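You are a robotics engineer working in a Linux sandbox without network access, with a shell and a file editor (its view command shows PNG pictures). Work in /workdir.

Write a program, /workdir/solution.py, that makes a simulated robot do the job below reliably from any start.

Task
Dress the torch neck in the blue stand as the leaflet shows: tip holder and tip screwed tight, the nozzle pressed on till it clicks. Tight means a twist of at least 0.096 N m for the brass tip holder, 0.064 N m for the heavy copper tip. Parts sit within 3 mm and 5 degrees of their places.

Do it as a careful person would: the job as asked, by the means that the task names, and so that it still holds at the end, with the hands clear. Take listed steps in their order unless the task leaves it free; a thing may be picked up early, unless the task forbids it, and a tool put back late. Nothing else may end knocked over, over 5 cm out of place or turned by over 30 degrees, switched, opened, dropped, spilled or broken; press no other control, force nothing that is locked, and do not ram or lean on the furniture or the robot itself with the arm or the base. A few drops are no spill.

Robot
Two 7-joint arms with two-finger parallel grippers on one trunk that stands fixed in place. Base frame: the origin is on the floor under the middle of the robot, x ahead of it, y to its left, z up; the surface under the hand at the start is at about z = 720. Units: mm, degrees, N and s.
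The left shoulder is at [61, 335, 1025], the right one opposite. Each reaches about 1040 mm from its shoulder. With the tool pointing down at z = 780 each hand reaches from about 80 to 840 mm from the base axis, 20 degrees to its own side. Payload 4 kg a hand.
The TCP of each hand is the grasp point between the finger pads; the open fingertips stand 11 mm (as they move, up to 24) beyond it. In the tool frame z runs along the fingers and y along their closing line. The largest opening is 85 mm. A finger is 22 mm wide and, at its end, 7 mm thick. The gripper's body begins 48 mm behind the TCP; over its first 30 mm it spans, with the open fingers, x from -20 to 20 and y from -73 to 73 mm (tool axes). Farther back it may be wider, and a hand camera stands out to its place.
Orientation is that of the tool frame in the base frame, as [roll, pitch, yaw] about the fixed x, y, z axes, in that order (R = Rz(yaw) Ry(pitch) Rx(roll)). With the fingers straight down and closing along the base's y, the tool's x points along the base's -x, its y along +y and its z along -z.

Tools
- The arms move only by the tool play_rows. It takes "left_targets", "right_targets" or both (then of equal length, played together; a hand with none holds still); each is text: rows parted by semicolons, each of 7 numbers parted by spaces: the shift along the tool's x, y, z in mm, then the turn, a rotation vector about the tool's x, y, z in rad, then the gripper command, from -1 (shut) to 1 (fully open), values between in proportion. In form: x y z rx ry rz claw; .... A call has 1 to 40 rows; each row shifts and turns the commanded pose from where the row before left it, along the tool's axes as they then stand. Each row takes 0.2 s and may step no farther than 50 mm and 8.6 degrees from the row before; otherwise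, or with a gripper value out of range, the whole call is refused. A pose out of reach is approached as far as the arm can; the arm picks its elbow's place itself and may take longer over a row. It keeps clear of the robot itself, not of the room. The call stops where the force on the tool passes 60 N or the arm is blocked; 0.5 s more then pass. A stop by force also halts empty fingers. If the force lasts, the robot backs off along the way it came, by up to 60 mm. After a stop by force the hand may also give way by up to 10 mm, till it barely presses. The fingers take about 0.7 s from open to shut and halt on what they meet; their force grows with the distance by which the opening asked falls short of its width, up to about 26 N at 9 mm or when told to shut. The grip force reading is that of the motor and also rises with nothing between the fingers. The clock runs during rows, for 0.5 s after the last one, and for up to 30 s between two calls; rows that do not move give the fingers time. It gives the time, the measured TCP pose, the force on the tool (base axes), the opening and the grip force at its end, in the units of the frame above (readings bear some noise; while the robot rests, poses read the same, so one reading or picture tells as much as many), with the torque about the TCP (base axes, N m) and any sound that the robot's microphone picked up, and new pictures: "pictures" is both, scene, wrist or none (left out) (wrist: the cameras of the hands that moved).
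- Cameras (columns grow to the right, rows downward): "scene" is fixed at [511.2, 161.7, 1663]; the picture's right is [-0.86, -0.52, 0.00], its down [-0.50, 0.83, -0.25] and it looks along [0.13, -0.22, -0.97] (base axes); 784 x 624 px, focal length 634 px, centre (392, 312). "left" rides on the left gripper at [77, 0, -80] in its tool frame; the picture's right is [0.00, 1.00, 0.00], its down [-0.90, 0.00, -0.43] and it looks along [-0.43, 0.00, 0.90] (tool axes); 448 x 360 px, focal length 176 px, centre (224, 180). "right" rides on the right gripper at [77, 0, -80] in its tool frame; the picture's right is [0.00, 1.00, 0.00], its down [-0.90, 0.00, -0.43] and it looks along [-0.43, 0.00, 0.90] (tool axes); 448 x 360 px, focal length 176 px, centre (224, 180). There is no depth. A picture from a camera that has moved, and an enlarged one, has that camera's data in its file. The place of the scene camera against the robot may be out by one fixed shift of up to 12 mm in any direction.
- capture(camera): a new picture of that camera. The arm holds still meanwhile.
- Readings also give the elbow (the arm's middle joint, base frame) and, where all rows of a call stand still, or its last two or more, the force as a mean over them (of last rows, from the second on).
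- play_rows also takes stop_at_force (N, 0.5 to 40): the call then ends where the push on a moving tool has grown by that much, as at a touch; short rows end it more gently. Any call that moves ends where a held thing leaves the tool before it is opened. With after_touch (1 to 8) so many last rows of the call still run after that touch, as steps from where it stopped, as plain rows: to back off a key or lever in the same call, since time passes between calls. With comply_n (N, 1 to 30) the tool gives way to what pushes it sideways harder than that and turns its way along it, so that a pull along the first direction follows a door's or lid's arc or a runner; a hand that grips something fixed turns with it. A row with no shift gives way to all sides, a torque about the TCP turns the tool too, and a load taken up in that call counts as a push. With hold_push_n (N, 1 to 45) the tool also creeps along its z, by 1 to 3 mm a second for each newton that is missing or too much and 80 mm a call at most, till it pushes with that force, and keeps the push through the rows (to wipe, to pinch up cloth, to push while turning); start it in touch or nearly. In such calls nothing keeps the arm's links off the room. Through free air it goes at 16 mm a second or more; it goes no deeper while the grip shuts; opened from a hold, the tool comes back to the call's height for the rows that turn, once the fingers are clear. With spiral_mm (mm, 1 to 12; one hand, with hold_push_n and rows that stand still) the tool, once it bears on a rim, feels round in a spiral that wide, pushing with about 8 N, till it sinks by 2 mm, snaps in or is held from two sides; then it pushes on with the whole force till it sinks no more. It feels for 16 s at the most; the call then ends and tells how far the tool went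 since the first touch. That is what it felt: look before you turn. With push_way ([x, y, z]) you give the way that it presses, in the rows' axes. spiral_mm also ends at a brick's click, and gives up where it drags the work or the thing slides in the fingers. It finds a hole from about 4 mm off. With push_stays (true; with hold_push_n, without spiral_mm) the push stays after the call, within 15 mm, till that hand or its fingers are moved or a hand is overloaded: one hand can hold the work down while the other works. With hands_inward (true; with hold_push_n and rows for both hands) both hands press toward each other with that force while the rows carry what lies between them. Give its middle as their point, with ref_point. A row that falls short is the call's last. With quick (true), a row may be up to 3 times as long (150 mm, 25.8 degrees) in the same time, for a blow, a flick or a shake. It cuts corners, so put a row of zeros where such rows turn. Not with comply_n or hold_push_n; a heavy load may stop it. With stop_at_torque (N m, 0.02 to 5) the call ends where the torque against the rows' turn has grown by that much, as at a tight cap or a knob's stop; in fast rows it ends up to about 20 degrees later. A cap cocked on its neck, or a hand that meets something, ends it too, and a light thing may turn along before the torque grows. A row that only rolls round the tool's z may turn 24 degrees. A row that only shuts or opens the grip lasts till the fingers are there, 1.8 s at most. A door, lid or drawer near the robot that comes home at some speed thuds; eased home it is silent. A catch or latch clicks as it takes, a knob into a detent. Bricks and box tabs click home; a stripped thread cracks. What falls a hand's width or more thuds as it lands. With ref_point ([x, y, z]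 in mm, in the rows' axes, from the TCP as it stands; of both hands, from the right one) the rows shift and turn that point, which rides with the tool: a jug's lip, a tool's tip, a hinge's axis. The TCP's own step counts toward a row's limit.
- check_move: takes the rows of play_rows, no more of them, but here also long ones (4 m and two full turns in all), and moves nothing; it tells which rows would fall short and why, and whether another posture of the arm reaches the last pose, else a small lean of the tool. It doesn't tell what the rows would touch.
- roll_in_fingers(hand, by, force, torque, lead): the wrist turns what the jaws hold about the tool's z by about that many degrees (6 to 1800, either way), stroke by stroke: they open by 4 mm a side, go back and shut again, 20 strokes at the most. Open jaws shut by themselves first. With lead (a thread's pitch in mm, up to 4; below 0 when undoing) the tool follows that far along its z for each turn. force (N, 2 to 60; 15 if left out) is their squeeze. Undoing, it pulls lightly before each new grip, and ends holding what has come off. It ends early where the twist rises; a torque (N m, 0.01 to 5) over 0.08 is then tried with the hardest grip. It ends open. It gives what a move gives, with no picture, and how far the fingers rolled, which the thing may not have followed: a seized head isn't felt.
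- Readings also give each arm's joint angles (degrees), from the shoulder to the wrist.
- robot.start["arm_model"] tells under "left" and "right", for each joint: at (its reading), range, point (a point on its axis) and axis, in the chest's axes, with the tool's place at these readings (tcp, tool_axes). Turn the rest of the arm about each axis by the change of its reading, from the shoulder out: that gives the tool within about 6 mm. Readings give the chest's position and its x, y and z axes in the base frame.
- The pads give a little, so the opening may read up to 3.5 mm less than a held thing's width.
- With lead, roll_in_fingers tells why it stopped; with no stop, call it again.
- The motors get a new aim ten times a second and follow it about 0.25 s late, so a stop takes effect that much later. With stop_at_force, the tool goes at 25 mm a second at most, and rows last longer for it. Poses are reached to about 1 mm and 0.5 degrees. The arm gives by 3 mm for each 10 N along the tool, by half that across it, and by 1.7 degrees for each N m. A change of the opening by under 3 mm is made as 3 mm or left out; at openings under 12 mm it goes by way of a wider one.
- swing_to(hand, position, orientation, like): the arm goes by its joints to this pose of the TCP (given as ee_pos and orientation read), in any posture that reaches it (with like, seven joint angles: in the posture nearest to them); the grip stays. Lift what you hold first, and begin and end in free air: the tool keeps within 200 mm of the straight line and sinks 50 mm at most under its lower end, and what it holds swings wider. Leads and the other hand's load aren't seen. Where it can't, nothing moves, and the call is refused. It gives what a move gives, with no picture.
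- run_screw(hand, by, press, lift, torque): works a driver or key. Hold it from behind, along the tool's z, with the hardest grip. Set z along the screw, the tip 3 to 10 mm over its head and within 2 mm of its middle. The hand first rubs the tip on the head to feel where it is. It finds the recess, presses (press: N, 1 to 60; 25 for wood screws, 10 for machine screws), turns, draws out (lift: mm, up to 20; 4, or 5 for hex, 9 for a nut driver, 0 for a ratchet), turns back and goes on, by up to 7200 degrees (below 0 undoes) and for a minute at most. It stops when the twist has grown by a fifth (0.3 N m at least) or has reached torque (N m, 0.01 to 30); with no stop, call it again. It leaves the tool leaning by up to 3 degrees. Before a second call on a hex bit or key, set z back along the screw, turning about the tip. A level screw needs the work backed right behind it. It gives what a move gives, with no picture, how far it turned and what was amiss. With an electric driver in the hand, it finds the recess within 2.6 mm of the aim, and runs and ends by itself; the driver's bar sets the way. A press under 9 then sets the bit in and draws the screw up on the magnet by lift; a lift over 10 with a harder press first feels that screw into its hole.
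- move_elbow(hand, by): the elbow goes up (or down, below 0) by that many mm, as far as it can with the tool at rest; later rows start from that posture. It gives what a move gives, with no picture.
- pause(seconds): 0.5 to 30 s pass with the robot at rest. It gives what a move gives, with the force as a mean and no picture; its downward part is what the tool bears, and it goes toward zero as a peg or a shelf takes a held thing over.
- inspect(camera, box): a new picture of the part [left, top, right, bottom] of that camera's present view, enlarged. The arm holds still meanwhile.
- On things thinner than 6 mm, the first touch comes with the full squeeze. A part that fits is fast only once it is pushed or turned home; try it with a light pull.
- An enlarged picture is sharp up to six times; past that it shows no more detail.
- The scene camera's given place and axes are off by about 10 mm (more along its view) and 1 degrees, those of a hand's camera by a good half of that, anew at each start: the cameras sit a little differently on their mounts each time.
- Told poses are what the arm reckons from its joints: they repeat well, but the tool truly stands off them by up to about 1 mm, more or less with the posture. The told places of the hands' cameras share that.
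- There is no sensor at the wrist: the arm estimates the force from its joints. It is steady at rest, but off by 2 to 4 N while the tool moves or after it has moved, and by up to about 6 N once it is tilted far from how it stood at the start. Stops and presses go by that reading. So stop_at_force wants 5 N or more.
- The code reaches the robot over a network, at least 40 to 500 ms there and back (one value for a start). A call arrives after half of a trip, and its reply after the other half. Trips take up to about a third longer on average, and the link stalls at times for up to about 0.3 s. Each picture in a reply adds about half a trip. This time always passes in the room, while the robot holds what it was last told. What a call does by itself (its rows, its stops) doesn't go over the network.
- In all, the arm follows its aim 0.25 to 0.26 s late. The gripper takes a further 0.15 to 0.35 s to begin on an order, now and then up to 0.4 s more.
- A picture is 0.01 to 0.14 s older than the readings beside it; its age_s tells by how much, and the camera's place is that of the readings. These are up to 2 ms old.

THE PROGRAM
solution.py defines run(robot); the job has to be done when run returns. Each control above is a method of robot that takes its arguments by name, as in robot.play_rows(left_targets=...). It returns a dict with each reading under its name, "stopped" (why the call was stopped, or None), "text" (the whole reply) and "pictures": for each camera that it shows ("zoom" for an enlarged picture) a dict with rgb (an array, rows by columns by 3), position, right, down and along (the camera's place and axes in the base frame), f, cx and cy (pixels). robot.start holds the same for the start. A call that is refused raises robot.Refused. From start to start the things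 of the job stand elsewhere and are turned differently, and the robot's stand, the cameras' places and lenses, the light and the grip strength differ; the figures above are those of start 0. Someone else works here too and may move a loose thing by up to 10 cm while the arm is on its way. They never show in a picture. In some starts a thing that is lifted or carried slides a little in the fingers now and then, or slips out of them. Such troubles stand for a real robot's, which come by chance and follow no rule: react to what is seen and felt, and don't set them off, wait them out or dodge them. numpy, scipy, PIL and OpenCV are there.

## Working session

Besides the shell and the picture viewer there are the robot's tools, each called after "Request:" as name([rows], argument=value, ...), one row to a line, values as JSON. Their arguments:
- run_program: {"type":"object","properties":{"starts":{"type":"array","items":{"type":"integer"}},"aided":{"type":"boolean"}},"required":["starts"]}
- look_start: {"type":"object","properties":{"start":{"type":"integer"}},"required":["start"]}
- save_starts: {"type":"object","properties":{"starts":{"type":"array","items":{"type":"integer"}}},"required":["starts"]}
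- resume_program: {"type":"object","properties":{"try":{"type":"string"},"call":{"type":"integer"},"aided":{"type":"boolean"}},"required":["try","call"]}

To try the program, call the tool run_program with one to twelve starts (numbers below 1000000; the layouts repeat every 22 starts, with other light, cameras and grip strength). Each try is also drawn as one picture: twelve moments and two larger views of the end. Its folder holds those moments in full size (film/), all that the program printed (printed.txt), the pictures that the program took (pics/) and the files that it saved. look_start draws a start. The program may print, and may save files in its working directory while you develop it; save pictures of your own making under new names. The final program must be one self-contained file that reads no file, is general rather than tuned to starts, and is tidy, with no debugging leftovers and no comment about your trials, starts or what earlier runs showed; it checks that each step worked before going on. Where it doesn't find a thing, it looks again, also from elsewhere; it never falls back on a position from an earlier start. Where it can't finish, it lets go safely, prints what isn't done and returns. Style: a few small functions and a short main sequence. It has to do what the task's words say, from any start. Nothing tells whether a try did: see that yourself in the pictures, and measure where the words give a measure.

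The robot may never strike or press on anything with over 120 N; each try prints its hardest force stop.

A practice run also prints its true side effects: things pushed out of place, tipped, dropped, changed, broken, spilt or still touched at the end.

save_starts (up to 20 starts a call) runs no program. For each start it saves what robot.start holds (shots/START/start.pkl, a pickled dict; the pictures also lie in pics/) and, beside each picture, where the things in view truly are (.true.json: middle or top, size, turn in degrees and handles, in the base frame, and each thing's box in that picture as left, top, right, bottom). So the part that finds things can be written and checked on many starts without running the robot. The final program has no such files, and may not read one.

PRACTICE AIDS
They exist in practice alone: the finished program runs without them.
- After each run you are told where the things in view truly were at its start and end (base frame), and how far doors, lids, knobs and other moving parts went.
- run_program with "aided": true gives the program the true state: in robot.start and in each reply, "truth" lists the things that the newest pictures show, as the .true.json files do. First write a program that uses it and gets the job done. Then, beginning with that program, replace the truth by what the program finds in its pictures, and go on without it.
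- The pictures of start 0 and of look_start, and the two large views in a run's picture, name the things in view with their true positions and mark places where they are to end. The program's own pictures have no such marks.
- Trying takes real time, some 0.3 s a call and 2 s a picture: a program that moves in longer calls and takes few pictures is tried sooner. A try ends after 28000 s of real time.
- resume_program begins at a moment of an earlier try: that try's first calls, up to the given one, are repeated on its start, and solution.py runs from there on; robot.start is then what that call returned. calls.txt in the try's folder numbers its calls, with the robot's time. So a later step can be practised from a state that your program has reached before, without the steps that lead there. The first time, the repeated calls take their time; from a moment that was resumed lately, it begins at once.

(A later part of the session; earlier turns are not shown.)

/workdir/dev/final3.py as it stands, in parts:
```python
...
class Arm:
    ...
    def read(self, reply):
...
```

Request:
run_program(starts=[54,76,77,86,60,61,63,66,67,68,70])

```text
start 54: the program ran to its end; ended at 1621 s after 1029 calls; force stops 0; side effects: none; picture: runs/043_start54/film.png
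truly, at the start (base frame, mm): blue torch neck stand middle [675.0, -135.0, 774.0], turned 174.0 degrees; red neck insulator middle [702.0, 88.0, 738.0], turned 161.0 degrees; steel nozzle spring middle [735.0, 60.0, 731.0], turned -140.0 degrees; white gas diffuser middle [787.0, -293.0, 728.0], turned 177.0 degrees; brass tip holder middle [563.0, 227.0, 728.0], turned 102.0 degrees; heavy copper tip middle [784.0, -233.0, 726.0], turned 20.0 degrees; conical nozzle middle [538.0, -397.0, 733.0], turned 55.0 degrees; small parts board middle [704.0, 135.0, 729.0], turned -112.0 degrees; small spares board middle [617.0, -282.0, 734.0], turned -90.0 degrees; folded blue t-shirt middle [677.0, 417.0, 749.0], turned -89.0 degrees; folded blue t-shirt middle [682.0, 422.0, 729.0], turned -91.0 degrees; blue work t-shirt middle [682.0, -542.0, 768.0], its own corners (two of the hem, then the upper outer ends) [[674.0, -448.0, 728.0], [701.0, -553.0, 726.0], [553.0, -462.0, 736.0], [742.0, -473.0, 725.0]], the middle of its top edge [650.0, -653.0, 729.0], 12% lying open
truly, at the end (base frame, mm): blue torch neck stand middle [675.0, -135.0, 774.0], turned 174.0 degrees; red neck insulator middle [645.0, -132.0, 804.0], turned -112.0 degrees; steel nozzle spring middle [645.0, -132.0, 815.0], turned -58.0 degrees; white gas diffuser middle [645.0, -132.0, 841.0], turned -70.0 degrees; brass tip holder middle [645.0, -132.0, 835.0], turned 151.0 degrees; heavy copper tip middle [645.0, -132.0, 861.0], turned 129.0 degrees; conical nozzle middle [645.0, -132.0, 840.0], turned -146.0 degrees; folded blue t-shirt middle [677.0, 417.0, 749.0], turned -89.0 degrees; small spares board middle [617.0, -282.0, 734.0], turned -90.0 degrees; folded blue t-shirt middle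 [682.0, 422.0, 729.0], turned -91.0 degrees; blue work t-shirt middle [682.0, -542.0, 768.0], its own corners (two of the hem, then the upper outer ends) [[674.0, -448.0, 728.0], [701.0, -553.0, 726.0], [553.0, -462.0, 736.0], [742.0, -473.0, 725.0]], the middle of its top edge [650.0, -653.0, 729.0], 12% lying open; grey laundry tray middle [660.0, -550.0, 750.0], turned 180.0 degrees; small parts board middle [704.0, 135.0, 729.0], turned -112.0 degrees
Trying again with the tip: the tip would not go on
Trying again with the nozzle: the part slipped out of the fingers

start 76: the program ran to its end; ended at 1449 s after 944 calls; force stops 0; side effects: none; picture: runs/043_start76/film.png
truly, at the start (base frame, mm): blue torch neck stand middle [675.0, -135.0, 774.0], turned 174.0 degrees; red neck insulator middle [702.0, 88.0, 738.0], turned 161.0 degrees; steel nozzle spring middle [735.0, 60.0, 731.0], turned -140.0 degrees; white gas diffuser middle [787.0, -293.0, 728.0], turned 177.0 degrees; brass tip holder middle [563.0, 227.0, 728.0], turned 102.0 degrees; heavy copper tip middle [784.0, -233.0, 726.0], turned 20.0 degrees; conical nozzle middle [538.0, -397.0, 733.0], turned 55.0 degrees; small spares board middle [617.0, -282.0, 734.0], turned -90.0 degrees; small parts board middle [704.0, 135.0, 729.0], turned -112.0 degrees; folded blue t-shirt middle [677.0, 417.0, 749.0], turned -89.0 degrees; folded blue t-shirt middle [682.0, 422.0, 729.0], turned -91.0 degrees; blue work t-shirt middle [682.0, -542.0, 768.0], its own corners (two of the hem, then the upper outer ends) [[674.0, -448.0, 728.0], [701.0, -553.0, 726.0], [553.0, -462.0, 736.0], [742.0, -473.0, 725.0]], the middle of its top edge [650.0, -653.0, 729.0], 12%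 lying open
truly, at the end (base frame, mm): blue torch neck stand middle [675.0, -135.0, 774.0], turned 174.0 degrees; red neck insulator middle [645.0, -132.0, 804.0], turned -168.0 degrees; steel nozzle spring middle [645.0, -132.0, 815.0], turned -56.0 degrees; white gas diffuser middle [645.0, -131.0, 841.0], turned 177.0 degrees; brass tip holder middle [645.0, -132.0, 835.0], turned 21.0 degrees; heavy copper tip middle [645.0, -132.0, 861.0], turned -103.0 degrees; conical nozzle middle [645.0, -131.0, 840.0], turned -156.0 degrees; folded blue t-shirt middle [677.0, 417.0, 749.0], turned -89.0 degrees; small spares board middle [617.0, -282.0, 734.0], turned -90.0 degrees; folded blue t-shirt middle [682.0, 422.0, 729.0], turned -91.0 degrees; blue work t-shirt middle [682.0, -542.0, 768.0], its own corners (two of the hem, then the upper outer ends) [[674.0, -448.0, 728.0], [701.0, -553.0, 726.0], [553.0, -462.0, 736.0], [742.0, -473.0, 725.0]], the middle of its top edge [650.0, -653.0, 729.0], 12% lying open; grey laundry tray middle [660.0, -550.0, 750.0], turned 180.0 degrees; small parts board middle [704.0, 135.0, 729.0], turned -112.0 degrees
Trying again with the holder: the part slipped out of the fingers

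start 77: the program ran to its end; ended at 1779 s after 1116 calls; force stops 0; side effects: none; picture: runs/043_start77/film.png
truly, at the start (base frame, mm): blue torch neck stand middle [727.0, -127.0, 774.0], turned -29.0 degrees; red neck insulator middle [620.0, 195.0, 726.0], turned -102.0 degrees; steel nozzle spring middle [645.0, 156.0, 725.0], turned -6.0 degrees; white gas diffuser middle [767.0, -293.0, 740.0], turned 10.0 degrees; brass tip holder middle [771.0, 105.0, 728.0], turned -161.0 degrees; heavy copper tip middle [535.0, -230.0, 726.0], turned 170.0 degrees; conical nozzle middle [716.0, -415.0, 733.0], turned -93.0 degrees; small parts board middle [649.0, 54.0, 729.0], turned -95.0 degrees; folded blue t-shirt middle [677.0, 417.0, 749.0], turned -89.0 degrees; small spares board middle [691.0, -324.0, 734.0], turned -73.0 degrees; folded blue t-shirt middle [682.0, 422.0, 729.0], turned -91.0 degrees; blue work t-shirt middle [682.0, -542.0, 768.0], its own corners (two of the hem, then the upper outer ends) [[674.0, -448.0, 728.0], [701.0, -553.0, 726.0], [553.0, -462.0, 736.0], [742.0, -473.0, 725.0]], the middle of its top edge [650.0, -653.0, 729.0], 12% lying open; grey laundry tray middle [660.0, -550.0, 750.0], turned 180.0 degrees
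truly, at the end (base frame, mm): blue torch neck stand middle [727.0, -127.0, 774.0], turned -29.0 degrees; red neck insulator middle [753.0, -141.0, 804.0], turned -138.0 degrees; steel nozzle spring middle [753.0, -141.0, 815.0], turned -99.0 degrees; white gas diffuser middle [754.0, -141.0, 841.0], turned -42.0 degrees; brass tip holder middle [754.0, -141.0, 835.0], turned 145.0 degrees; heavy copper tip middle [754.0, -141.0, 861.0], turned -173.0 degrees; conical nozzle middle [753.0, -141.0, 840.0], turned 91.0 degrees; folded blue t-shirt middle [677.0, 417.0, 749.0], turned -89.0 degrees; folded blue t-shirt middle [682.0, 422.0, 729.0], turned -91.0 degrees; blue work t-shirt middle [682.0, -542.0, 768.0], its own corners (two of the hem, then the upper outer ends) [[674.0, -448.0, 728.0], [701.0, -553.0, 726.0], [553.0, -462.0, 736.0], [742.0, -473.0, 725.0]], the middle of its top edge [650.0, -653.0, 729.0], 12% lying open; small spares board middle [691.0, -324.0, 734.0], turned -73.0 degrees; grey laundry tray middle [660.0, -550.0, 750.0], turned 180.0 degrees
Trying again with the nozzle: the fingers could not get at the nozzle

start 86: the program ran to its end; ended at 1870 s after 1061 calls; force stops 0; side effects: none; picture: runs/043_start86/film.png
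truly, at the start (base frame, mm): blue torch neck stand middle [676.0, -126.0, 774.0], turned 50.0 degrees; red neck insulator middle [732.0, 87.0, 726.0], turned -19.0 degrees; steel nozzle spring middle [606.0, 63.0, 725.0], turned -35.0 degrees; white gas diffuser middle [811.0, -251.0, 729.0], turned -6.0 degrees; brass tip holder middle [566.0, 164.0, 728.0], turned 178.0 degrees; heavy copper tip middle [583.0, -387.0, 726.0], turned -118.0 degrees; conical nozzle middle [779.0, -368.0, 745.0], turned 75.0 degrees; small parts board middle [748.0, 180.0, 729.0], turned -88.0 degrees; folded blue t-shirt middle [727.0, 417.0, 749.0], turned -89.0 degrees; folded blue t-shirt middle [732.0, 422.0, 729.0], turned -91.0 degrees; small spares board middle [757.0, -323.0, 734.0], turned -95.0 degrees
truly, at the end (base frame, mm): blue torch neck stand middle [676.0, -126.0, 774.0], turned 50.0 degrees; red neck insulator middle [695.0, -103.0, 804.0], turned -51.0 degrees; steel nozzle spring middle [695.0, -103.0, 815.0], turned -154.0 degrees; white gas diffuser middle [695.0, -103.0, 841.0], turned -95.0 degrees; brass tip holder middle [695.0, -103.0, 835.0], turned 146.0 degrees; heavy copper tip middle [695.0, -103.0, 861.0], turned -160.0 degrees; conical nozzle middle [695.0, -103.0, 840.0], turned -159.0 degrees; folded blue t-shirt middle [727.0, 417.0, 749.0], turned -89.0 degrees; folded blue t-shirt middle [732.0, 422.0, 729.0], turned -91.0 degrees; blue work t-shirt middle [732.0, -542.0, 768.0], its own corners (two of the hem, then the upper outer ends) [[724.0, -448.0, 728.0], [751.0, -553.0, 726.0], [603.0, -462.0, 736.0], [792.0, -473.0, 725.0]], the middle of its top edge [700.0, -653.0, 729.0], 12% lying open; grey laundry tray middle [710.0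, -550.0, 750.0], turned 180.0 degrees; small spares board middle [757.0, -323.0, 734.0], turned -95.0 degrees; small parts board middle [748.0, 180.0, 729.0], turned -88.0 degrees
Trying again with the diffuser: the part slipped out of the fingers
Trying again with the diffuser: the fingers met something beside the diffuser

start 60: the program ran to its end; ended at 1867 s after 1038 calls; force stops 0; side effects: none; picture: runs/043_start60/film.png
truly, at the start (base frame, mm): blue torch neck stand middle [637.0, -73.0, 774.0], turned -155.0 degrees; red neck insulator middle [590.0, 201.0, 726.0], turned -139.0 degrees; steel nozzle spring middle [668.0, 255.0, 725.0], turned 4.0 degrees; white gas diffuser middle [624.0, -324.0, 740.0], turned -26.0 degrees; brass tip holder middle [814.0, 125.0, 740.0], turned -59.0 degrees; heavy copper tip middle [561.0, -271.0, 738.0], turned -23.0 degrees; conical nozzle middle [780.0, -245.0, 733.0], turned 50.0 degrees; small spares board middle [651.0, -286.0, 734.0], turned -102.0 degrees; blue work t-shirt middle [733.0, -492.0, 768.0], its own corners (two of the hem, then the upper outer ends) [[724.0, -398.0, 728.0], [752.0, -502.0, 726.0], [604.0, -411.0, 736.0], [792.0, -423.0, 725.0]], the middle of its top edge [700.0, -602.0, 729.0], 12% lying open; small parts board middle [721.0, 139.0, 729.0], turned -118.0 degrees; grey laundry tray middle [710.0, -500.0, 750.0], turned 180.0 degrees
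truly, at the end (base frame, mm): blue torch neck stand middle [637.0, -73.0, 774.0], turned -155.0 degrees; red neck insulator middle [610.0, -85.0, 804.0], turned -151.0 degrees; steel nozzle spring middle [610.0, -85.0, 815.0], turned 59.0 degrees; white gas diffuser middle [610.0, -86.0, 841.0], turned 85.0 degrees; brass tip holder middle [610.0, -85.0, 835.0], turned 83.0 degrees; heavy copper tip middle [610.0, -85.0, 861.0], turned -86.0 degrees; conical nozzle middle [610.0, -85.0, 840.0], turned -171.0 degrees; small spares board middle [651.0, -286.0, 734.0], turned -102.0 degrees; blue work t-shirt middle [733.0, -492.0, 768.0], its own corners (two of the hem, then the upper outer ends) [[724.0, -398.0, 728.0], [752.0, -502.0, 726.0], [604.0, -411.0, 736.0], [792.0, -423.0, 725.0]], the middle of its top edge [700.0, -602.0, 729.0], 12% lying open; folded blue t-shirt middle [726.0, 468.0, 749.0], turned -89.0 degrees; grey laundry tray middle [710.0, -500.0, 750.0], turned 180.0 degrees; folded blue t-shirt middle [732.0, 472.0, 729.0], turned -91.0 degrees; small parts board middle [721.0, 139.0, 729.0], turned -118.0 degrees

start 61: the program ran to its end; ended at 1439 s after 883 calls; force stops 0; side effects: none; picture: runs/043_start61/film.png
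truly, at the start (base frame, mm): blue torch neck stand middle [703.0, -19.0, 774.0], turned -110.0 degrees; red neck insulator middle [545.0, 280.0, 726.0], turned 45.0 degrees; steel nozzle spring middle [748.0, 280.0, 730.0], turned -23.0 degrees; white gas diffuser middle [511.0, -262.0, 728.0], turned 126.0 degrees; brass tip holder middle [596.0, 218.0, 728.0], turned 138.0 degrees; heavy copper tip middle [604.0, -301.0, 726.0], turned -71.0 degrees; conical nozzle middle [757.0, -245.0, 734.0], turned 174.0 degrees; small spares board middle [645.0, -206.0, 734.0], turned -86.0 degrees; blue work t-shirt middle [682.0, -442.0, 768.0], its own corners (two of the hem, then the upper outer ends) [[674.0, -348.0, 728.0], [701.0, -453.0, 726.0], [553.0, -362.0, 736.0], [742.0, -373.0, 725.0]], the middle of its top edge [650.0, -553.0, 729.0], 12% lying open; small parts board middle [727.0, 218.0, 729.0], turned -80.0 degrees; grey laundry tray middle [660.0, -450.0, 750.0], turned 180.0 degrees; folded blue t-shirt middle [677.0, 517.0, 749.0], turned -89.0 degrees; folded blue t-shirt middle [682.0, 522.0, 729.0], turned -91.0 degrees
truly, at the end (base frame, mm): blue torch neck stand middle [703.0, -19.0, 774.0], turned -110.0 degrees; red neck insulator middle [693.0, -47.0, 804.0], turned 95.0 degrees; steel nozzle spring middle [693.0, -47.0, 815.0], turned -160.0 degrees; brass tip holder middle [693.0, -47.0, 835.0], turned -31.0 degrees; heavy copper tip middle [693.0, -47.0, 861.0], turned -172.0 degrees; conical nozzle middle [694.0, -47.0, 840.0], turned -93.0 degrees; blue work t-shirt middle [682.0, -443.0, 768.0], its own corners (two of the hem, then the upper outer ends) [[674.0, -349.0, 728.0], [701.0, -453.0, 726.0], [553.0, -363.0, 736.0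], [742.0, -374.0, 725.0]], the middle of its top edge [650.0, -553.0, 729.0], 12% lying open; grey laundry tray middle [660.0, -451.0, 750.0], turned -180.0 degrees; folded blue t-shirt middle [677.0, 517.0, 749.0], turned -89.0 degrees; folded blue t-shirt middle [682.0, 522.0, 729.0], turned -91.0 degrees; small spares board middle [645.0, -205.0, 734.0], turned -86.0 degrees; small parts board middle [727.0, 218.0, 729.0], turned -80.0 degrees

start 63: the program ran to its end; ended at 1677 s after 906 calls; force stops 0; side effects: none; picture: runs/043_start63/film.png
truly, at the start (base frame, mm): blue torch neck stand middle [666.0, -32.0, 774.0], turned 139.0 degrees; red neck insulator middle [538.0, 207.0, 726.0], turned -18.0 degrees; steel nozzle spring middle [681.0, 94.0, 725.0], turned 50.0 degrees; white gas diffuser middle [552.0, -298.0, 729.0], turned -80.0 degrees; brass tip holder middle [692.0, 272.0, 728.0], turned 53.0 degrees; heavy copper tip middle [514.0, -309.0, 726.0], turned -52.0 degrees; conical nozzle middle [585.0, -181.0, 738.0], turned 35.0 degrees; small spares board middle [655.0, -252.0, 734.0], turned -75.0 degrees; small parts board middle [655.0, 185.0, 729.0], turned -90.0 degrees; folded blue t-shirt middle [677.0, 467.0, 749.0], turned -89.0 degrees; folded blue t-shirt middle [682.0, 472.0, 729.0], turned -91.0 degrees; blue work t-shirt middle [682.0, -492.0, 768.0], its own corners (two of the hem, then the upper outer ends) [[674.0, -398.0, 728.0], [701.0, -503.0, 726.0], [553.0, -412.0, 736.0], [742.0, -423.0, 725.0]], the middle of its top edge [650.0, -603.0, 729.0], 12% lying open
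truly, at the end (base frame, mm): blue torch neck stand middle [666.0, -32.0, 774.0], turned 138.0 degrees; red neck insulator middle [644.0, -12.0, 804.0], turned -59.0 degrees; steel nozzle spring middle [644.0, -12.0, 815.0], turned 9.0 degrees; brass tip holder middle [644.0, -12.0, 835.0], turned 149.0 degrees; heavy copper tip middle [644.0, -12.0, 861.0], turned -150.0 degrees; conical nozzle middle [643.0, -12.0, 840.0], turned 121.0 degrees; blue work t-shirt middle [682.0, -492.0, 768.0], its own corners (two of the hem, then the upper outer ends) [[674.0, -398.0, 728.0], [701.0, -503.0, 726.0], [553.0, -412.0, 736.0], [742.0, -423.0, 725.0]], the middle of its top edge [650.0, -603.0, 729.0], 12% lying open; folded blue t-shirt middle [677.0, 467.0, 749.0], turned -89.0 degrees; grey laundry tray middle [660.0, -500.0, 750.0], turned 180.0 degrees; folded blue t-shirt middle [682.0, 472.0, 729.0], turned -91.0 degrees; small spares board middle [655.0, -252.0, 734.0], turned -75.0 degrees; small parts board middle [655.0, 185.0, 729.0], turned -90.0 degrees

start 66: the program ran to its end; ended at 1417 s after 884 calls; force stops 0; side effects: none; picture: runs/043_start66/film.png
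truly, at the start (base frame, mm): blue torch neck stand middle [615.0, -71.0, 774.0], turned 36.0 degrees; red neck insulator middle [572.0, 68.0, 726.0], turned -129.0 degrees; steel nozzle spring middle [660.0, 49.0, 725.0], turned -152.0 degrees; white gas diffuser middle [590.0, -386.0, 728.0], turned 157.0 degrees; brass tip holder middle [650.0, 135.0, 740.0], turned -5.0 degrees; heavy copper tip middle [519.0, -343.0, 726.0], turned -24.0 degrees; conical nozzle middle [667.0, -236.0, 745.0], turned -145.0 degrees; small spares board middle [665.0, -284.0, 734.0], turned -83.0 degrees; small parts board middle [680.0, 155.0, 729.0], turned -86.0 degrees; blue work t-shirt middle [682.0, -542.0, 768.0], its own corners (two of the hem, then the upper outer ends) [[674.0, -448.0, 728.0], [701.0, -553.0, 726.0], [553.0, -462.0, 736.0], [742.0, -473.0, 725.0]], the middle of its top edge [650.0, -653.0, 729.0], 12% lying open
truly, at the end (base frame, mm): blue torch neck stand middle [615.0, -71.0, 774.0], turned 36.0 degrees; red neck insulator middle [639.0, -53.0, 804.0], turned -129.0 degrees; steel nozzle spring middle [639.0, -53.0, 815.0], turned -2.0 degrees; white gas diffuser middle [639.0, -53.0, 841.0], turned -68.0 degrees; brass tip holder middle [639.0, -53.0, 835.0], turned 142.0 degrees; heavy copper tip middle [639.0, -53.0, 861.0], turned -147.0 degrees; conical nozzle middle [640.0, -53.0, 841.0], turned -139.0 degrees; folded blue t-shirt middle [677.0, 417.0, 749.0], turned -89.0 degrees; folded blue t-shirt middle [682.0, 422.0, 729.0], turned -91.0 degrees; blue work t-shirt middle [682.0, -542.0, 768.0], its own corners (two of the hem, then the upper outer ends) [[674.0, -448.0, 728.0], [701.0, -553.0, 726.0], [553.0, -462.0, 736.0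], [742.0, -473.0, 725.0]], the middle of its top edge [650.0, -653.0, 729.0], 12% lying open; small spares board middle [665.0, -284.0, 734.0], turned -83.0 degrees; grey laundry tray middle [660.0, -550.0, 750.0], turned 180.0 degrees; small parts board middle [680.0, 155.0, 729.0], turned -86.0 degrees
Trying again with the holder: the fingers met something beside the holder
Trying again with the holder: the fingers missed the holder

start 67: the program ran to its end; ended at 1611 s after 851 calls; force stops 0; side effects: none; picture: runs/043_start67/film.png
truly, at the start (base frame, mm): blue torch neck stand middle [653.0, -103.0, 774.0], turned -126.0 degrees; red neck insulator middle [684.0, 152.0, 738.0], turned -39.0 degrees; steel nozzle spring middle [708.0, 87.0, 725.0], turned -32.0 degrees; white gas diffuser middle [583.0, -247.0, 728.0], turned 70.0 degrees; brass tip holder middle [824.0, 168.0, 728.0], turned 86.0 degrees; heavy copper tip middle [760.0, -336.0, 738.0], turned 165.0 degrees; conical nozzle middle [727.0, -375.0, 739.0], turned -35.0 degrees; small parts board middle [687.0, 169.0, 729.0], turned -89.0 degrees; folded blue t-shirt middle [726.0, 418.0, 749.0], turned -89.0 degrees; folded blue t-shirt middle [732.0, 422.0, 729.0], turned -91.0 degrees; grey laundry tray middle [710.0, -550.0, 750.0], turned 180.0 degrees; blue work t-shirt middle [733.0, -542.0, 768.0], its own corners (two of the hem, then the upper outer ends) [[724.0, -448.0, 728.0], [752.0, -552.0, 726.0], [604.0, -461.0, 736.0], [792.0, -473.0, 725.0]], the middle of its top edge [700.0, -652.0, 729.0], 12% lying open
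truly, at the end (base frame, mm): blue torch neck stand middle [653.0, -103.0, 774.0], turned -126.0 degrees; red neck insulator middle [636.0, -127.0, 804.0], turned 66.0 degrees; steel nozzle spring middle [636.0, -127.0, 815.0], turned 44.0 degrees; white gas diffuser middle [636.0, -127.0, 841.0], turned 134.0 degrees; brass tip holder middle [636.0, -127.0, 835.0], turned 140.0 degrees; heavy copper tip middle [636.0, -127.0, 861.0], turned -141.0 degrees; conical nozzle middle [636.0, -127.0, 840.0], turned -180.0 degrees; folded blue t-shirt middle [726.0, 418.0, 749.0], turned -89.0 degrees; folded blue t-shirt middle [732.0, 422.0, 729.0], turned -91.0 degrees; blue work t-shirt middle [733.0, -542.0, 768.0], its own corners (two of the hem, then the upper outer ends) [[724.0, -448.0, 728.0], [752.0, -552.0, 726.0], [604.0, -461.0, 736.0], [792.0, -473.0, 725.0]], the middle of its top edge [700.0, -652.0, 729.0], 12% lying open; small spares board middle [712.0, -299.0, 734.0], turned -92.0 degrees; grey laundry tray middle [710.0, -550.0, 750.0], turned 180.0 degrees; small parts board middle [687.0, 169.0, 729.0], turned -89.0 degrees

start 68: the program ran to its end; ended at 1514 s after 929 calls; force stops 0; side effects: none; picture: runs/043_start68/film.png
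truly, at the start (base frame, mm): blue torch neck stand middle [720.0, 80.0, 774.0], turned -117.0 degrees; red neck insulator middle [724.0, 287.0, 738.0], turned 58.0 degrees; steel nozzle spring middle [598.0, 316.0, 737.0], turned -28.0 degrees; white gas diffuser middle [827.0, -74.0, 728.0], turned -9.0 degrees; brass tip holder middle [580.0, 261.0, 740.0], turned -154.0 degrees; heavy copper tip middle [581.0, -110.0, 726.0], turned 32.0 degrees; conical nozzle middle [611.0, -37.0, 733.0], turned 71.0 degrees; small parts board middle [661.0, 263.0, 729.0], turned -105.0 degrees; folded blue t-shirt middle [726.0, 618.0, 749.0], turned -89.0 degrees; folded blue t-shirt middle [732.0, 622.0, 729.0], turned -91.0 degrees; small spares board middle [705.0, -115.0, 734.0], turned -90.0 degrees
truly, at the end (base frame, mm): blue torch neck stand middle [720.0, 80.0, 774.0], turned -117.0 degrees; red neck insulator middle [706.0, 53.0, 804.0], turned 63.0 degrees; steel nozzle spring middle [706.0, 53.0, 815.0], turned 115.0 degrees; white gas diffuser middle [706.0, 53.0, 841.0], turned 26.0 degrees; brass tip holder middle [706.0, 53.0, 835.0], turned 156.0 degrees; heavy copper tip middle [706.0, 53.0, 861.0], turned -148.0 degrees; conical nozzle middle [706.0, 53.0, 840.0], turned -164.0 degrees; blue work t-shirt middle [733.0, -342.0, 768.0], its own corners (two of the hem, then the upper outer ends) [[724.0, -248.0, 728.0], [752.0, -352.0, 726.0], [604.0, -261.0, 736.0], [792.0, -273.0, 725.0]], the middle of its top edge [700.0, -452.0, 729.0], 12% lying open; small parts board middle [661.0, 263.0, 729.0], turned -105.0 degrees; grey laundry tray middle [710.0, -350.0, 750.0], turned 180.0 degrees; folded blue t-shirt middle [726.0, 618.0, 749.0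], turned -89.0 degrees; folded blue t-shirt middle [732.0, 622.0, 729.0], turned -91.0 degrees

start 70: the program ran to its end; ended at 1506 s after 944 calls; force stops 0; side effects: none; picture: runs/043_start70/film.png
truly, at the start (base frame, mm): blue torch neck stand middle [657.0, 13.0, 774.0], turned -129.0 degrees; red neck insulator middle [739.0, 318.0, 726.0], turned -58.0 degrees; steel nozzle spring middle [767.0, 142.0, 725.0], turned 60.0 degrees; white gas diffuser middle [585.0, -264.0, 729.0], turned 7.0 degrees; brass tip holder middle [783.0, 222.0, 728.0], turned -125.0 degrees; heavy copper tip middle [581.0, -166.0, 738.0], turned -80.0 degrees; conical nozzle middle [700.0, -289.0, 733.0], turned 142.0 degrees; small parts board middle [655.0, 235.0, 729.0], turned -90.0 degrees; small spares board middle [643.0, -182.0, 734.0], turned -81.0 degrees; blue work t-shirt middle [682.0, -442.0, 768.0], its own corners (two of the hem, then the upper outer ends) [[674.0, -348.0, 728.0], [701.0, -453.0, 726.0], [553.0, -362.0, 736.0], [742.0, -373.0, 725.0]], the middle of its top edge [650.0, -553.0, 729.0], 12% lying open; grey laundry tray middle [660.0, -450.0, 750.0], turned 180.0 degrees
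truly, at the end (base frame, mm): blue torch neck stand middle [657.0, 13.0, 774.0], turned -129.0 degrees; red neck insulator middle [638.0, -10.0, 804.0], turned -18.0 degrees; steel nozzle spring middle [639.0, -11.0, 815.0], turned 52.0 degrees; white gas diffuser middle [638.0, -11.0, 841.0], turned -167.0 degrees; brass tip holder middle [639.0, -11.0, 835.0], turned 149.0 degrees; heavy copper tip middle [639.0, -11.0, 861.0], turned -139.0 degrees; conical nozzle middle [638.0, -11.0, 841.0], turned 129.0 degrees; blue work t-shirt middle [682.0, -442.0, 768.0], its own corners (two of the hem, then the upper outer ends) [[674.0, -348.0, 728.0], [701.0, -453.0, 726.0], [553.0, -362.0, 736.0], [742.0, -373.0, 725.0]], the middle of its top edge [650.0, -553.0, 729.0], 12% lying open; grey laundry tray middle [660.0, -450.0, 750.0], turned 180.0 degrees; folded blue t-shirt middle [677.0, 517.0, 749.0], turned -89.0 degrees; folded blue t-shirt middle [682.0, 522.0, 729.0], turned -91.0 degrees; small parts board middle [655.0, 235.0, 729.0], turned -90.0 degrees; small spares board middle [643.0, -182.0, 734.0], turned -81.0 degrees
Trying again with the insulator: the fingers missed the insulator
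```

```bash
cd /workdir; for r in runs/039_* runs/035_* runs/032_*; do [ -f $r/log.txt ] && { echo $r; grep -A1 " run tip" $r/log.txt | awk '{ if (NF>14) { s=""; for(i=NF-7;i<=NF;i++) s=s" "$i; print $3,$4,$5,$6,"...",s } else print }' | cut -c1-220; }; done; cat dev/x1.py | head -60
```

```text
runs/039_start62
run tip right 0 ...  -0.01/12.0/45 0.13/12.0/45 -0.11/12.0/45 0.05/12.0/45 0.05/11.6/44 0.06/11.6/45 0.06/11.6/45 0.09/11.6/44
[825 1504s] nipped True 0.13/12.0/45 0.15/12.0/45 0.13/12.0/45 0.16/12.0/45
runs/039_start64
run tip right 0 ...  -0.03/12.1/28 -0.01/12.1/28 0.00/12.1/28 0.01/12.1/28 0.08/11.5/28 0.04/12.1/28 0.08/12.1/28 0.02/12.1/28
nipped True -0.01/12.1/28 0.04/12.1/28 ...  0.04/12.1/28 0.06/12.1/28 0.02/12.1/28 0.03/12.1/28 0.05/12.1/28 0.05/12.1/28 0.03/12.1/28 0.04/12.1/28
runs/039_start65
run tip right 0 ...  0.00/11.6/33 0.00/11.6/33 -0.03/11.6/33 -0.04/11.6/33 0.07/11.6/33 0.07/11.6/33 0.11/11.6/33 0.05/11.6/33
[742 1334s] nipped True 0.15/12.0/33 0.13/12.0/33 0.14/12.0/33 0.11/12.0/33
runs/039_start69
run tip left 0 ...  0.03/11.9/34 -0.05/11.9/34 0.00/11.9/33 0.06/11.9/33 0.18/11.5/34 0.16/11.9/33 0.10/11.9/34 0.12/11.9/34
[794 1239s] nipped True 0.10/11.5/34 0.13/11.5/34 0.04/11.5/34 0.13/11.5/34
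runs/039_start71
run tip left 10 ...  -0.01/12.1/43 -0.06/11.5/43 0.05/12.1/43 0.07/12.1/43 0.11/12.1/43 0.23/12.1/43 0.13/12.1/43 0.12/12.1/42
[863 1511s] nipped True 0.11/11.5/43 0.08/11.5/43 0.10/11.5/43 -0.01/11.5/43
runs/039_start72
run tip left 0 ...  -0.02/11.9/28 0.10/11.9/29 -0.10/11.9/29 0.02/11.9/29 0.08/11.9/29 0.07/11.5/28 0.02/11.5/29 0.07/11.5/28
[833 1570s] nipped True 0.14/11.9/29 0.10/11.9/29 0.13/11.9/29 0.05/11.9/29
runs/035_start32
run tip right 0 ...  -0.14/12.0/25@-31.0 -0.01/12.0/25@149.0 0.07/12.0/25@-31.0 0.06/12.0/25@148.0 0.14/12.0/25@-32.0 0.13/12.0/25@151.0 0.09/12.0/25@151.0 0.01/12.0/24@151.0
nipped True 0.07/12.0/25@151.0 0.15/12.0/25@151.0 ...  0.04/12.0/25@151.0 | 0.03/12.0/24@151.0 0.12/12.0/24@151.0 0.11/12.0/25@151.0 0.05/12.0/25@151.0 -0.06/12.0/24@151.0 0.09/12.0/25@151.0
runs/035_start33
run tip right 18 ...  0.00/12.0/38@-51.0 0.12/11.5/39@-170.0 0.12/12.0/38@-171.0 0.02/12.0/39@-171.0 0.07/12.0/38@-171.0 0.08/12.0/39@-171.0 0.06/12.0/39@-171.0 0.12/12.0/39@-171.0
nipped True 0.08/12.0/38@-171.0 -0.03/12.0/39@-171.0 ...  0.17/12.0/39@-171.0 | 0.05/12.0/39@-171.0 0.01/12.0/40@-171.0 0.16/12.0/38@-171.0 0.18/12.0/38@-171.0 0.15/12.0/39@-171.0 0.21/12.0/38@-171.0
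runs/035_start34
run tip right 10 ...  0.03/12.0/28@-163.0 0.04/11.6/28@180.0 0.05/11.6/28@180.0 0.08/11.6/28@180.0 0.02/11.6/28@180.0 0.05/11.6/28@180.0 0.11/11.6/28@180.0 0.03/11.6/28@180.0
nipped True 0.04/12.0/28@180.0 0.05/12.0/28@180.0 ...  0.00/12.0/28@180.0 | -0.05/12.0/28@180.0 0.10/12.0/28@180.0 0.06/12.0/28@180.0 0.11/12.0/28@180.0 0.01/12.0/28@180.0 0.09/12.0/27@180.0
runs/035_start35
run tip right 10 ...  0.00/12.0/29@-152.0 -0.11/12.0/28@88.0 0.05/12.0/29@-31.0 0.05/12.0/29@-146.0 0.04/12.0/29@-150.0 0.07/12.0/29@-152.0 0.10/12.0/29@-152.0 0.06/12.0/29@-152.0
nipped True 0.03/12.0/29@-152.0 0.05/12.0/29@-152.0 ...  0.01/12.0/29@-152.0 | 0.03/12.0/29@-152.0 0.03/12.0/29@-152.0 0.03/12.0/28@-152.0 0.00/12.0/29@-152.0 0.03/12.0/29@-152.0 0.03/12.0/29@-152.0
runs/035_start36
run tip left 18 ...  -0.01/12.0/37@-153.0 -0.13/12.0/36@87.0 0.05/12.0/37@-33.0 0.12/12.0/37@-146.0 0.07/12.0/37@-153.0 0.05/12.0/38@-153.0 0.09/12.0/37@-153.0 0.13/12.0/37@-153.0
nipped True 0.12/11.5/37@-153.0 0.10/11.5/37@-153.0 ...  0.10/11.5/37@-153.0 | 0.10/11.5/37@-153.0 0.02/11.5/37@-153.0 0.06/11.5/37@-153.0 0.13/11.5/37@-153.0 0.10/11.5/37@-153.0 0.09/11.5/37@-153.0
runs/035_start37
run tip right 0 ...  -0.15/11.5/38@-140.0 -0.05/11.5/38@40.0 -0.16/11.5/37@-141.0 -0.03/11.5/38@39.0 0.07/11.5/38@-140.0 0.14/11.5/38@-140.0 0.10/11.5/38@-140.0 0.22/11.5/38@-140.0
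nipped True 0.13/12.0/38@-140.0 0.14/12.0/38@-140.0 ...  0.18/12.0/38@-140.0 | 0.15/11.5/37@-140.0 0.15/12.0/38@-140.0 0.09/11.5/38@-140.0 0.07/11.5/38@-140.0 0.16/12.0/38@-140.0 0.09/11.5/38@-140.0
runs/035_start38
runs/035_start39
run tip right 10 ...  -0.01/11.6/42@86.0 -0.07/12.0/42@-34.0 0.05/12.0/42@-154.0 0.15/12.0/42@-156.0 0.14/12.0/42@-156.0 0.14/12.0/42@-156.0 0.11/12.0/42@-156.0 0.11/12.0/42@-156.0
nipped True 0.01/12.0/41@-156.0 0.04/12.0/42@-156.0 ...  0.10/12.0/42@-156.0 | 0.07/12.0/42@-156.0 0.10/12.0/41@-156.0 0.08/12.0/41@-156.0 0.06/12.0/42@-156.0 0.09/12.0/42@-156.0 0.11/12.0/42@-156.0
runs/035_start40
run tip right 0 ...  -0.07/12.0/28@163.0 0.00/12.0/28@-17.0 0.04/12.0/28@164.0 -0.11/12.0/28@-15.0 0.11/11.6/28@171.0 0.06/12.0/28@161.0 0.03/12.0/28@161.0 -0.02/12.0/28@161.0
nipped True 0.13/12.0/27@161.0 0.04/11.6/28@161.0 ...  0.07/12.0/28@161.0 | 0.05/12.0/28@161.0 0.06/12.0/27@161.0 0.09/12.0/28@161.0 0.06/12.0/28@161.0 0.03/12.0/28@161.0 -0.01/12.0/28@161.0
runs/035_start41
run tip right 0 ...  0.00/11.9/42@-150.0 0.04/11.9/42@30.0 -0.16/11.9/42@-150.0 -0.09/11.9/42@30.0 0.14/11.9/42@-143.0 0.07/11.9/42@-151.0 0.11/11.9/42@-151.0 0.24/11.9/42@-151.0
nipped True -0.07/11.9/42@-151.0 0.04/11.9/42@-151.0 ...  0.05/11.9/42@-151.0 | 0.13/11.9/42@-151.0 0.23/11.9/42@-151.0 0.10/11.9/42@-151.0 0.14/11.9/42@-151.0 0.09/11.9/42@-151.0 0.09/11.9/42@-151.0
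runs/032_start22
run tip right 0 ...  -0.02/12.0/1/2 -0.08/12.0/2/1 0.11/12.0/1/4 -0.04/12.0/1/5 -0.19/11.6/2/2 0.08/12.0/3/2 0.13/12.0/3/1 0.05/12.0/1/2
[836 1516s] nipped True 0.10/12.0/2/2 0.03/12.0/0/3 0.11/12.0/1/2
runs/032_start23
run tip right 0 ...  -0.14/12.0/0/2 -0.19/12.0/2/2 -0.06/12.0/0/2 -0.15/12.0/0/2 0.15/12.0/1/1 0.02/12.0/1/1 0.13/12.0/1/1 0.05/12.0/2/2
[719 1370s] nipped True 0.05/12.0/0/4 0.01/12.0/1/0 0.15/12.0/1/1
runs/032_start24
run tip left 10 ...  -0.01/12.0/1/2 -0.02/12.0/1/1 0.05/11.5/1/1 0.00/12.0/2/4 -0.01/12.0/2/1 0.04/12.0/2/1 0.05/12.0/1/2 0.01/12.0/1/3
[750 1299s] nipped True 0.00/12.0/1/0 -0.05/12.0/0/1 0.02/12.0/2/1 0.07/12.0/0/2 0.05/12.0/1/1 0.02/12.0/1/1
runs/032_start25
run tip left 0 ...  0.03/11.9/0/1 0.07/11.9/3/2 -0.03/11.9/2/2 0.01/11.9/2/2 0.10/11.5/1/3 0.13/11.9/1/2 0.09/11.9/1/2 0.10/11.9/3/2
[868 1524s] nipped True 0.12/11.9/0/3 0.08/11.9/2/2 0.03/11.9/3/3
runs/032_start26
run tip right 0 ...  -0.20/11.6/2/2 -0.23/11.6/2/4 -0.18/11.6/3/2 0.05/11.9/2/3 0.07/11.9/2/2 0.07/11.6/1/1 0.12/11.6/1/2 0.12/11.6/2/1
[818 1459s] nipped True 0.01/11.6/2/2 -0.06/11.6/3/3 0.09/11.6/1/1 0.11/11.6/2/1 0.12/11.6/3/1 0.06/11.6/1/2
runs/032_start27
run tip left 10 ...  -0.10/12.1/3/4 0.02/12.1/1/4 0.15/12.1/3/2 0.01/12.1/4/4 0.05/12.1/2/4 0.06/12.1/3/3 0.09/12.1/3/4 0.07/12.1/2/4
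nipped True 0.01/12.1/1/2 -0.02/12.1/3/3 ...  -0.04/12.1/1/5 -0.10/12.1/4/1 -0.05/12.1/3/2 -0.08/12.1/1/4 -0.06/12.1/3/3 0.14/12.1/4/3 0.14/12.1/2/3 0.20/12.1/1/4
runs/032_start28
run tip left 0 ...  -0.04/12.0/2/3 0.10/12.0/4/4 0.05/12.0/3/3 0.06/11.6/3/5 0.00/12.0/3/0 -0.06/12.0/4/4 0.12/12.0/3/3 0.00/12.0/3/2
[867 1572s] nipped True 0.01/12.0/3/3 -0.02/12.0/1/3 0.14/12.0/5/4
runs/032_start29
run tip right 10 ...  0.33/12.1/2/2 -0.01/12.1/2/4 0.10/12.1/2/1 0.15/11.7/3/3 0.07/12.1/2/2 0.00/12.1/2/3 0.04/12.1/1/2 0.13/12.1/3/4
[864 1516s] nipped True 0.03/12.1/1/2 -0.05/12.1/2/2 -0.09/12.1/2/1 0.03/12.1/1/2 0.09/12.1/1/2 0.01/12.1/1/0
runs/032_start30
run tip left 18 ...  0.00/12.0/2/3 0.03/12.0/1/1 0.03/11.6/2/3 0.00/12.0/1/2 0.03/12.0/1/1 0.00/12.0/2/1 -0.03/12.0/2/2 0.02/12.0/1/1
[1256 1829s] nipped True 0.13/12.0/3/2 0.05/12.0/2/3 0.10/12.0/1/3
runs/032_start31
run tip right 0 ...  -0.05/11.5/1/4 -0.12/11.5/2/2 0.03/11.5/1/1 -0.09/11.5/1/1 0.09/11.5/3/1 0.10/11.5/3/1 0.08/11.5/2/1 0.04/11.5/2/0
[779 1362s] nipped True 0.19/11.5/2/0 0.03/11.5/1/1 0.13/11.5/1/0


def tip_turn(arm):
    arm.zoom([150,100,300,220]);t=SPY.truth.get('tip');return t.get('turn',t.get('yaw'))
def screw_tight(job, part):
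    thread = part.thread
    arm, lean, half = stance(job, thread.height)
    measure_neck(job, arm, stations(arm, over_neck(job, arm, lean, 0, thread.height), 40))
    note('truth', SPY.truth.get('tip'))
    arm.grip(2 * part.shape.outline[:, 1].max() + 11)
    arm.move_over(over_neck(job, arm, lean, 0, thread.height + 45))
    arm.settle(over_neck(job, arm, lean, 0, thread.height))
    arm.turned = 0
    note('start angle', tip_turn(arm))
    for _ in range(1440 // (2 * half) - 1):
        stroke(job, arm, lean, thread.height, half, -half)
    note("run", " ".join(strokes)); strokes.clear()
    for _ in range((2 * half + 60) // 10):
        stroke(job, arm, lean, thread.height, 5, -5)
    note("small", " ".join(strokes)); strokes.clear()
    for _ in range(4):
        stroke(job, arm, lean, thread.height, half, -half)
    note("full", " ".join(strokes)); strokes.clear()
    opening = arm.opening
    P = lambda by: over_neck(job, arm, lean, by, thread.height + thread.lead * by / 360)
    for pace in (2, 8):
      for limit in (0.04, 0.07, 0.1, 0.14, 0.2):
        out = []
        for shut in (0, 1):
            arm.move(P(40)); arm.settle(P(40))
            if shut: arm.grip(0)
            t0 = arm.twist; ff = SPY.last[arm.name + '_finger_force']
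            r = arm.follow([P(by) for by in np.arange(40 - pace, -41, -pace)], stop_at_torque=limit)
            went = np.degrees(np.linalg.norm(rotvec(arm.pose[:3, :3] @ P(40)[:3, :3].T)))
            t1 = arm.twist
            arm.grip(opening)
            out.append(f"shut {shut} ff {ff} went {went:.0f} t {t0:.3f} {t1:.3f} {arm.twist:.3f} {(r['stopped'] or '')[:110]}")
        note('limit', limit, pace, ' | '.join(out), tip_turn(arm))
    for rep in range(3):
        arm.move(P(20)); arm.settle(P(20)); arm.grip(0); out = [arm.twist]
        for by in (19, 18, 16, 12, 4, -4, -12, -20):
            arm.follow([P(by)]); out.append(arm.twist)
        for _ in range(3):
            arm.read(arm.robot.pause(seconds=1)); out.append(arm.twist)
        arm.grip(opening); out.append(arm.twist)
        note('static', np.round(out, 3).tolist(), tip_turn(arm))
    note(SPY.last['text'])
    arm.move(shifted(arm.aim, 50 * Z), 10)
    raise Lost('experiment over')
```

View /workdir/runs/043_start61/film.png

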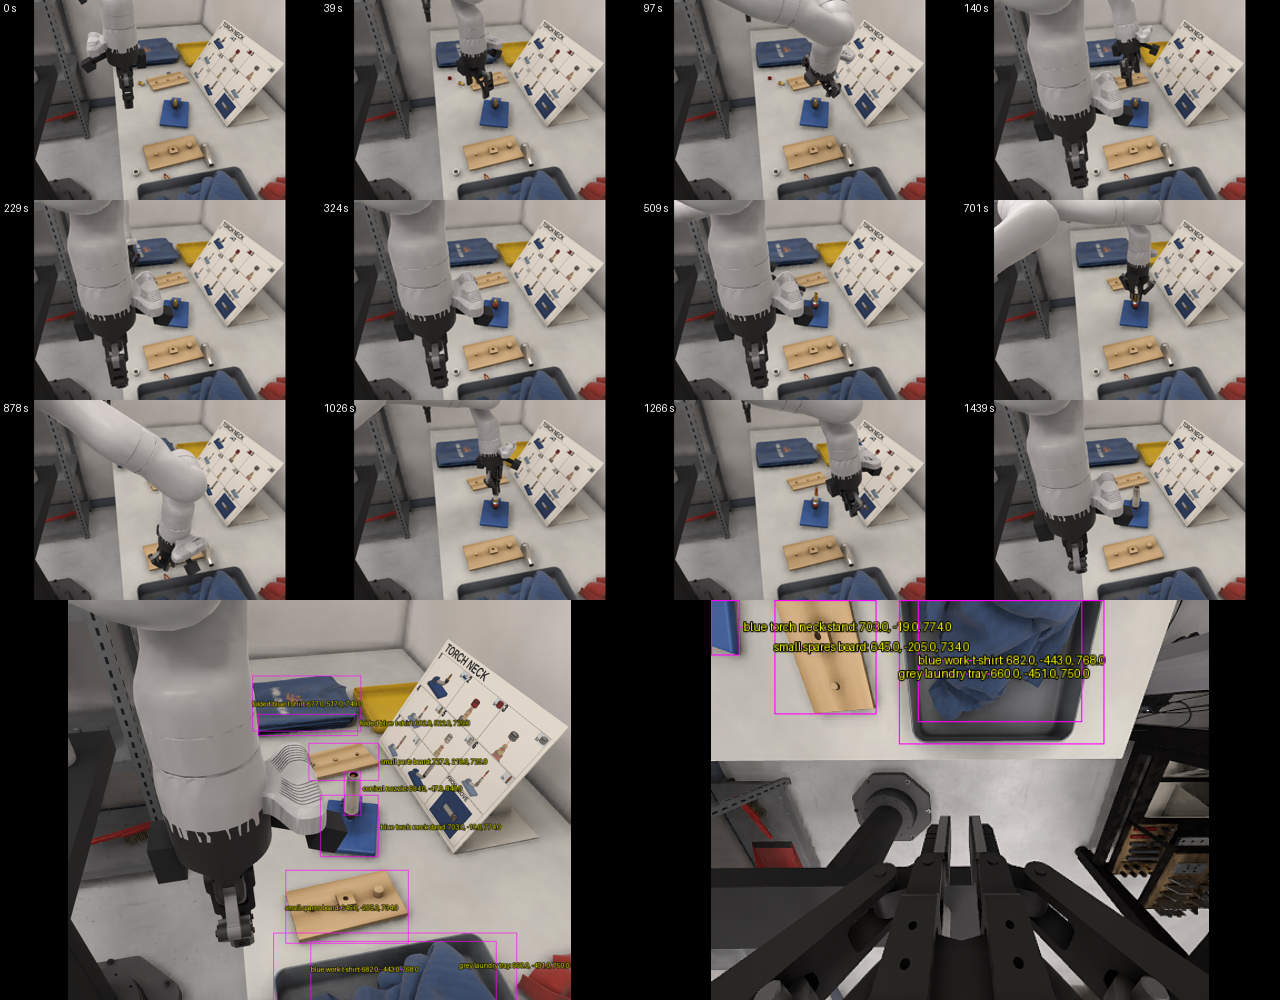

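```bash
cd /workdir; cut -c1-420 runs/036_start35/log.txt | head -60; ls runs | head -80 | tr '\n' ' '; grep -l "roll_in_fingers" -r runs/*/solution.py dev/*.py dev/old* 2>/dev/null | head -20
```

```text
[918 1324s] stance right 10 60
[924 1329s] neck right [678.41 -19.22 798.58] 0.71
[940 1346s] push 10 57 0.0/2.8 0.0/5.3 0.0/7.7 0.0/10.1 0.1/11.9 1.0/13.4 2.3/14.3 3.8/14.8 5.0/15.5 after 0.4
[971 1375s] twist [0.02 0.02 0.   0.   0.   0.04] 0.01 0.04/19.1/28@-152.0
[986 1391s] push 10 61 0.0/2.4 0.0/4.8 0.0/6.6 0.1/8.8 0.1/11.2 0.5/13.8 2.0/14.3 2.0/16.5 2.0/19.0 after -1.0
[1017 1421s] twist [ 0.02  0.   -0.02 -0.01 -0.01 -0.02] -0.01 -0.02/19.1/29@-152.0
[1032 1436s] push 10 65 -0.1/2.7 -0.1/5.2 -0.1/7.6 -0.1/9.9 -0.0/12.4 0.4/14.2 2.0/15.4 2.5/17.2 2.5/19.6 after 0.9
[1063 1467s] twist [ 0.07  0.04 -0.05  0.17 -0.12  0.02] 0.02 0.02/12.0/29@-152.0
[1078 1484s] push 18 57 0.0/2.9 0.0/5.3 0.0/7.6 0.1/10.0 0.1/12.3 0.1/14.7 1.5/16.3 3.3/17.4 4.8/16.7 after 1.0
[1109 1513s] twist [ 0.    0.   -0.01  0.02 -0.02  0.02] 0.0 0.02/19.1/29@-152.0
[1124 1529s] push 0 57 0.0/1.9 0.1/4.6 0.1/7.0 0.2/9.1 0.3/11.5 0.3/13.9 1.1/15.6 3.5/15.4 4.7/16.0 after -0.3
[1155 1559s] twist [0.01 0.01 0.01 0.   0.   0.  ] 0.01 0.00/19.1/28@-152.0
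[1170 1575s] push 5 57 0.0/2.3 0.1/4.9 0.1/7.3 0.1/9.7 0.1/12.1 0.1/14.6 0.1/17.1 0.1/19.6 0.1/22.0 after -3.7
[1201 1604s] twist [-0.01  0.    0.    0.    0.02  0.1 ] 0.02 0.10/19.1/29@-152.0
[1202 1606s] experiment over run:1408 fit_part:1501
002_start0 003_start0 004_start0 005_start0 006_start0 006_start11 006_start8 008_start0 009_start0 010_start0 011_start0 012_start0 013_start0 014_start0 015_start0 016_start0 017_start0 018_start0 019_start0 020_start0 021_start1 021_start8 022_start0 022_start10 022_start11 022_start2 022_start3 022_start4 022_start5 022_start6 022_start7 022_start9 023_start0 024_start0 025_start3 025_start6 026_start0 026_start1 026_start10 026_start11 026_start2 026_start3 026_start4 026_start5 026_start6 026_start7 026_start8 026_start9 027_start0 028_start0 029_start0 029_start1 029_start11 029_start2 029_start3 029_start4 029_start5 029_start6 029_start7 029_start8 030_start0 030_start10 030_start11 030_start2 030_start3 030_start4 030_start5 030_start7 030_start8 030_start9 031_start12 031_start13 031_start14 031_start15 031_start16 031_start17 031_start18 031_start19 031_start20 031_start21 runs/010_start0/solution.py
```

```bash
cd /workdir; python3 - <<'E'
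import glob,re,numpy as np
for f in sorted(glob.glob('runs/03[59]_*/log.txt')):
    L=open(f).read().split('\n')
    for i,l in enumerate(L):
        if ' run tip' in l:
            a=re.findall(r'(-?\d\.\d\d)/(\d+\.\d)/(\d+)',l);b=re.findall(r'(-?\d\.\d\d)/(\d+\.\d)/(\d+)',L[i+1])
            t=np.array([float(x[0]) for x in a]);u=np.array([float(x[0]) for x in b])
            print(f[5:16],l.split()[4:7],'F',a[-1][2],'free %.3f (%d)'%(t[:-5].mean(),len(t)-5),'last4 %.3f'%t[-4:].mean(),'stall %.3f +- %.3f (%d)'%(u.mean(),u.std()/len(u)**.5,len(u)))
E
```

```text
035_start32 ['right', '0', '90'] F 24 free -0.008 (5) last4 0.092 stall 0.072 +- 0.012 (16)
035_start33 ['right', '18', '60'] F 39 free 0.015 (13) last4 0.083 stall 0.110 +- 0.021 (16)
035_start34 ['right', '10', '60'] F 28 free 0.034 (14) last4 0.052 stall 0.050 +- 0.010 (21)
035_start35 ['right', '10', '60'] F 29 free 0.002 (11) last4 0.068 stall 0.029 +- 0.005 (29)
035_start36 ['left', '18', '60'] F 37 free -0.005 (11) last4 0.085 stall 0.100 +- 0.011 (16)
035_start37 ['right', '0', '90'] F 38 free -0.045 (6) last4 0.133 stall 0.152 +- 0.015 (16)
035_start39 ['right', '10', '60'] F 42 free 0.002 (12) last4 0.125 stall 0.061 +- 0.006 (18)
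035_start40 ['right', '0', '90'] F 28 free -0.028 (6) last4 0.045 stall 0.053 +- 0.008 (16)
035_start41 ['right', '0', '90'] F 42 free -0.062 (6) last4 0.140 stall 0.076 +- 0.015 (17)
039_start62 ['right', '0', '90'] F 44 free -0.004 (7) last4 0.065 stall 0.143 +- 0.006 (4)
039_start64 ['right', '0', '90'] F 28 free -0.003 (6) last4 0.055 stall 0.033 +- 0.003 (29)
039_start65 ['right', '0', '90'] F 33 free 0.000 (6) last4 0.075 stall 0.133 +- 0.007 (4)
039_start69 ['left', '0', '90'] F 34 free -0.023 (6) last4 0.140 stall 0.100 +- 0.018 (4)
039_start71 ['left', '10', '60'] F 42 free 0.014 (11) last4 0.148 stall 0.070 +- 0.024 (4)
039_start72 ['left', '0', '90'] F 28 free 0.012 (6) last4 0.060 stall 0.105 +- 0.018 (4)
```

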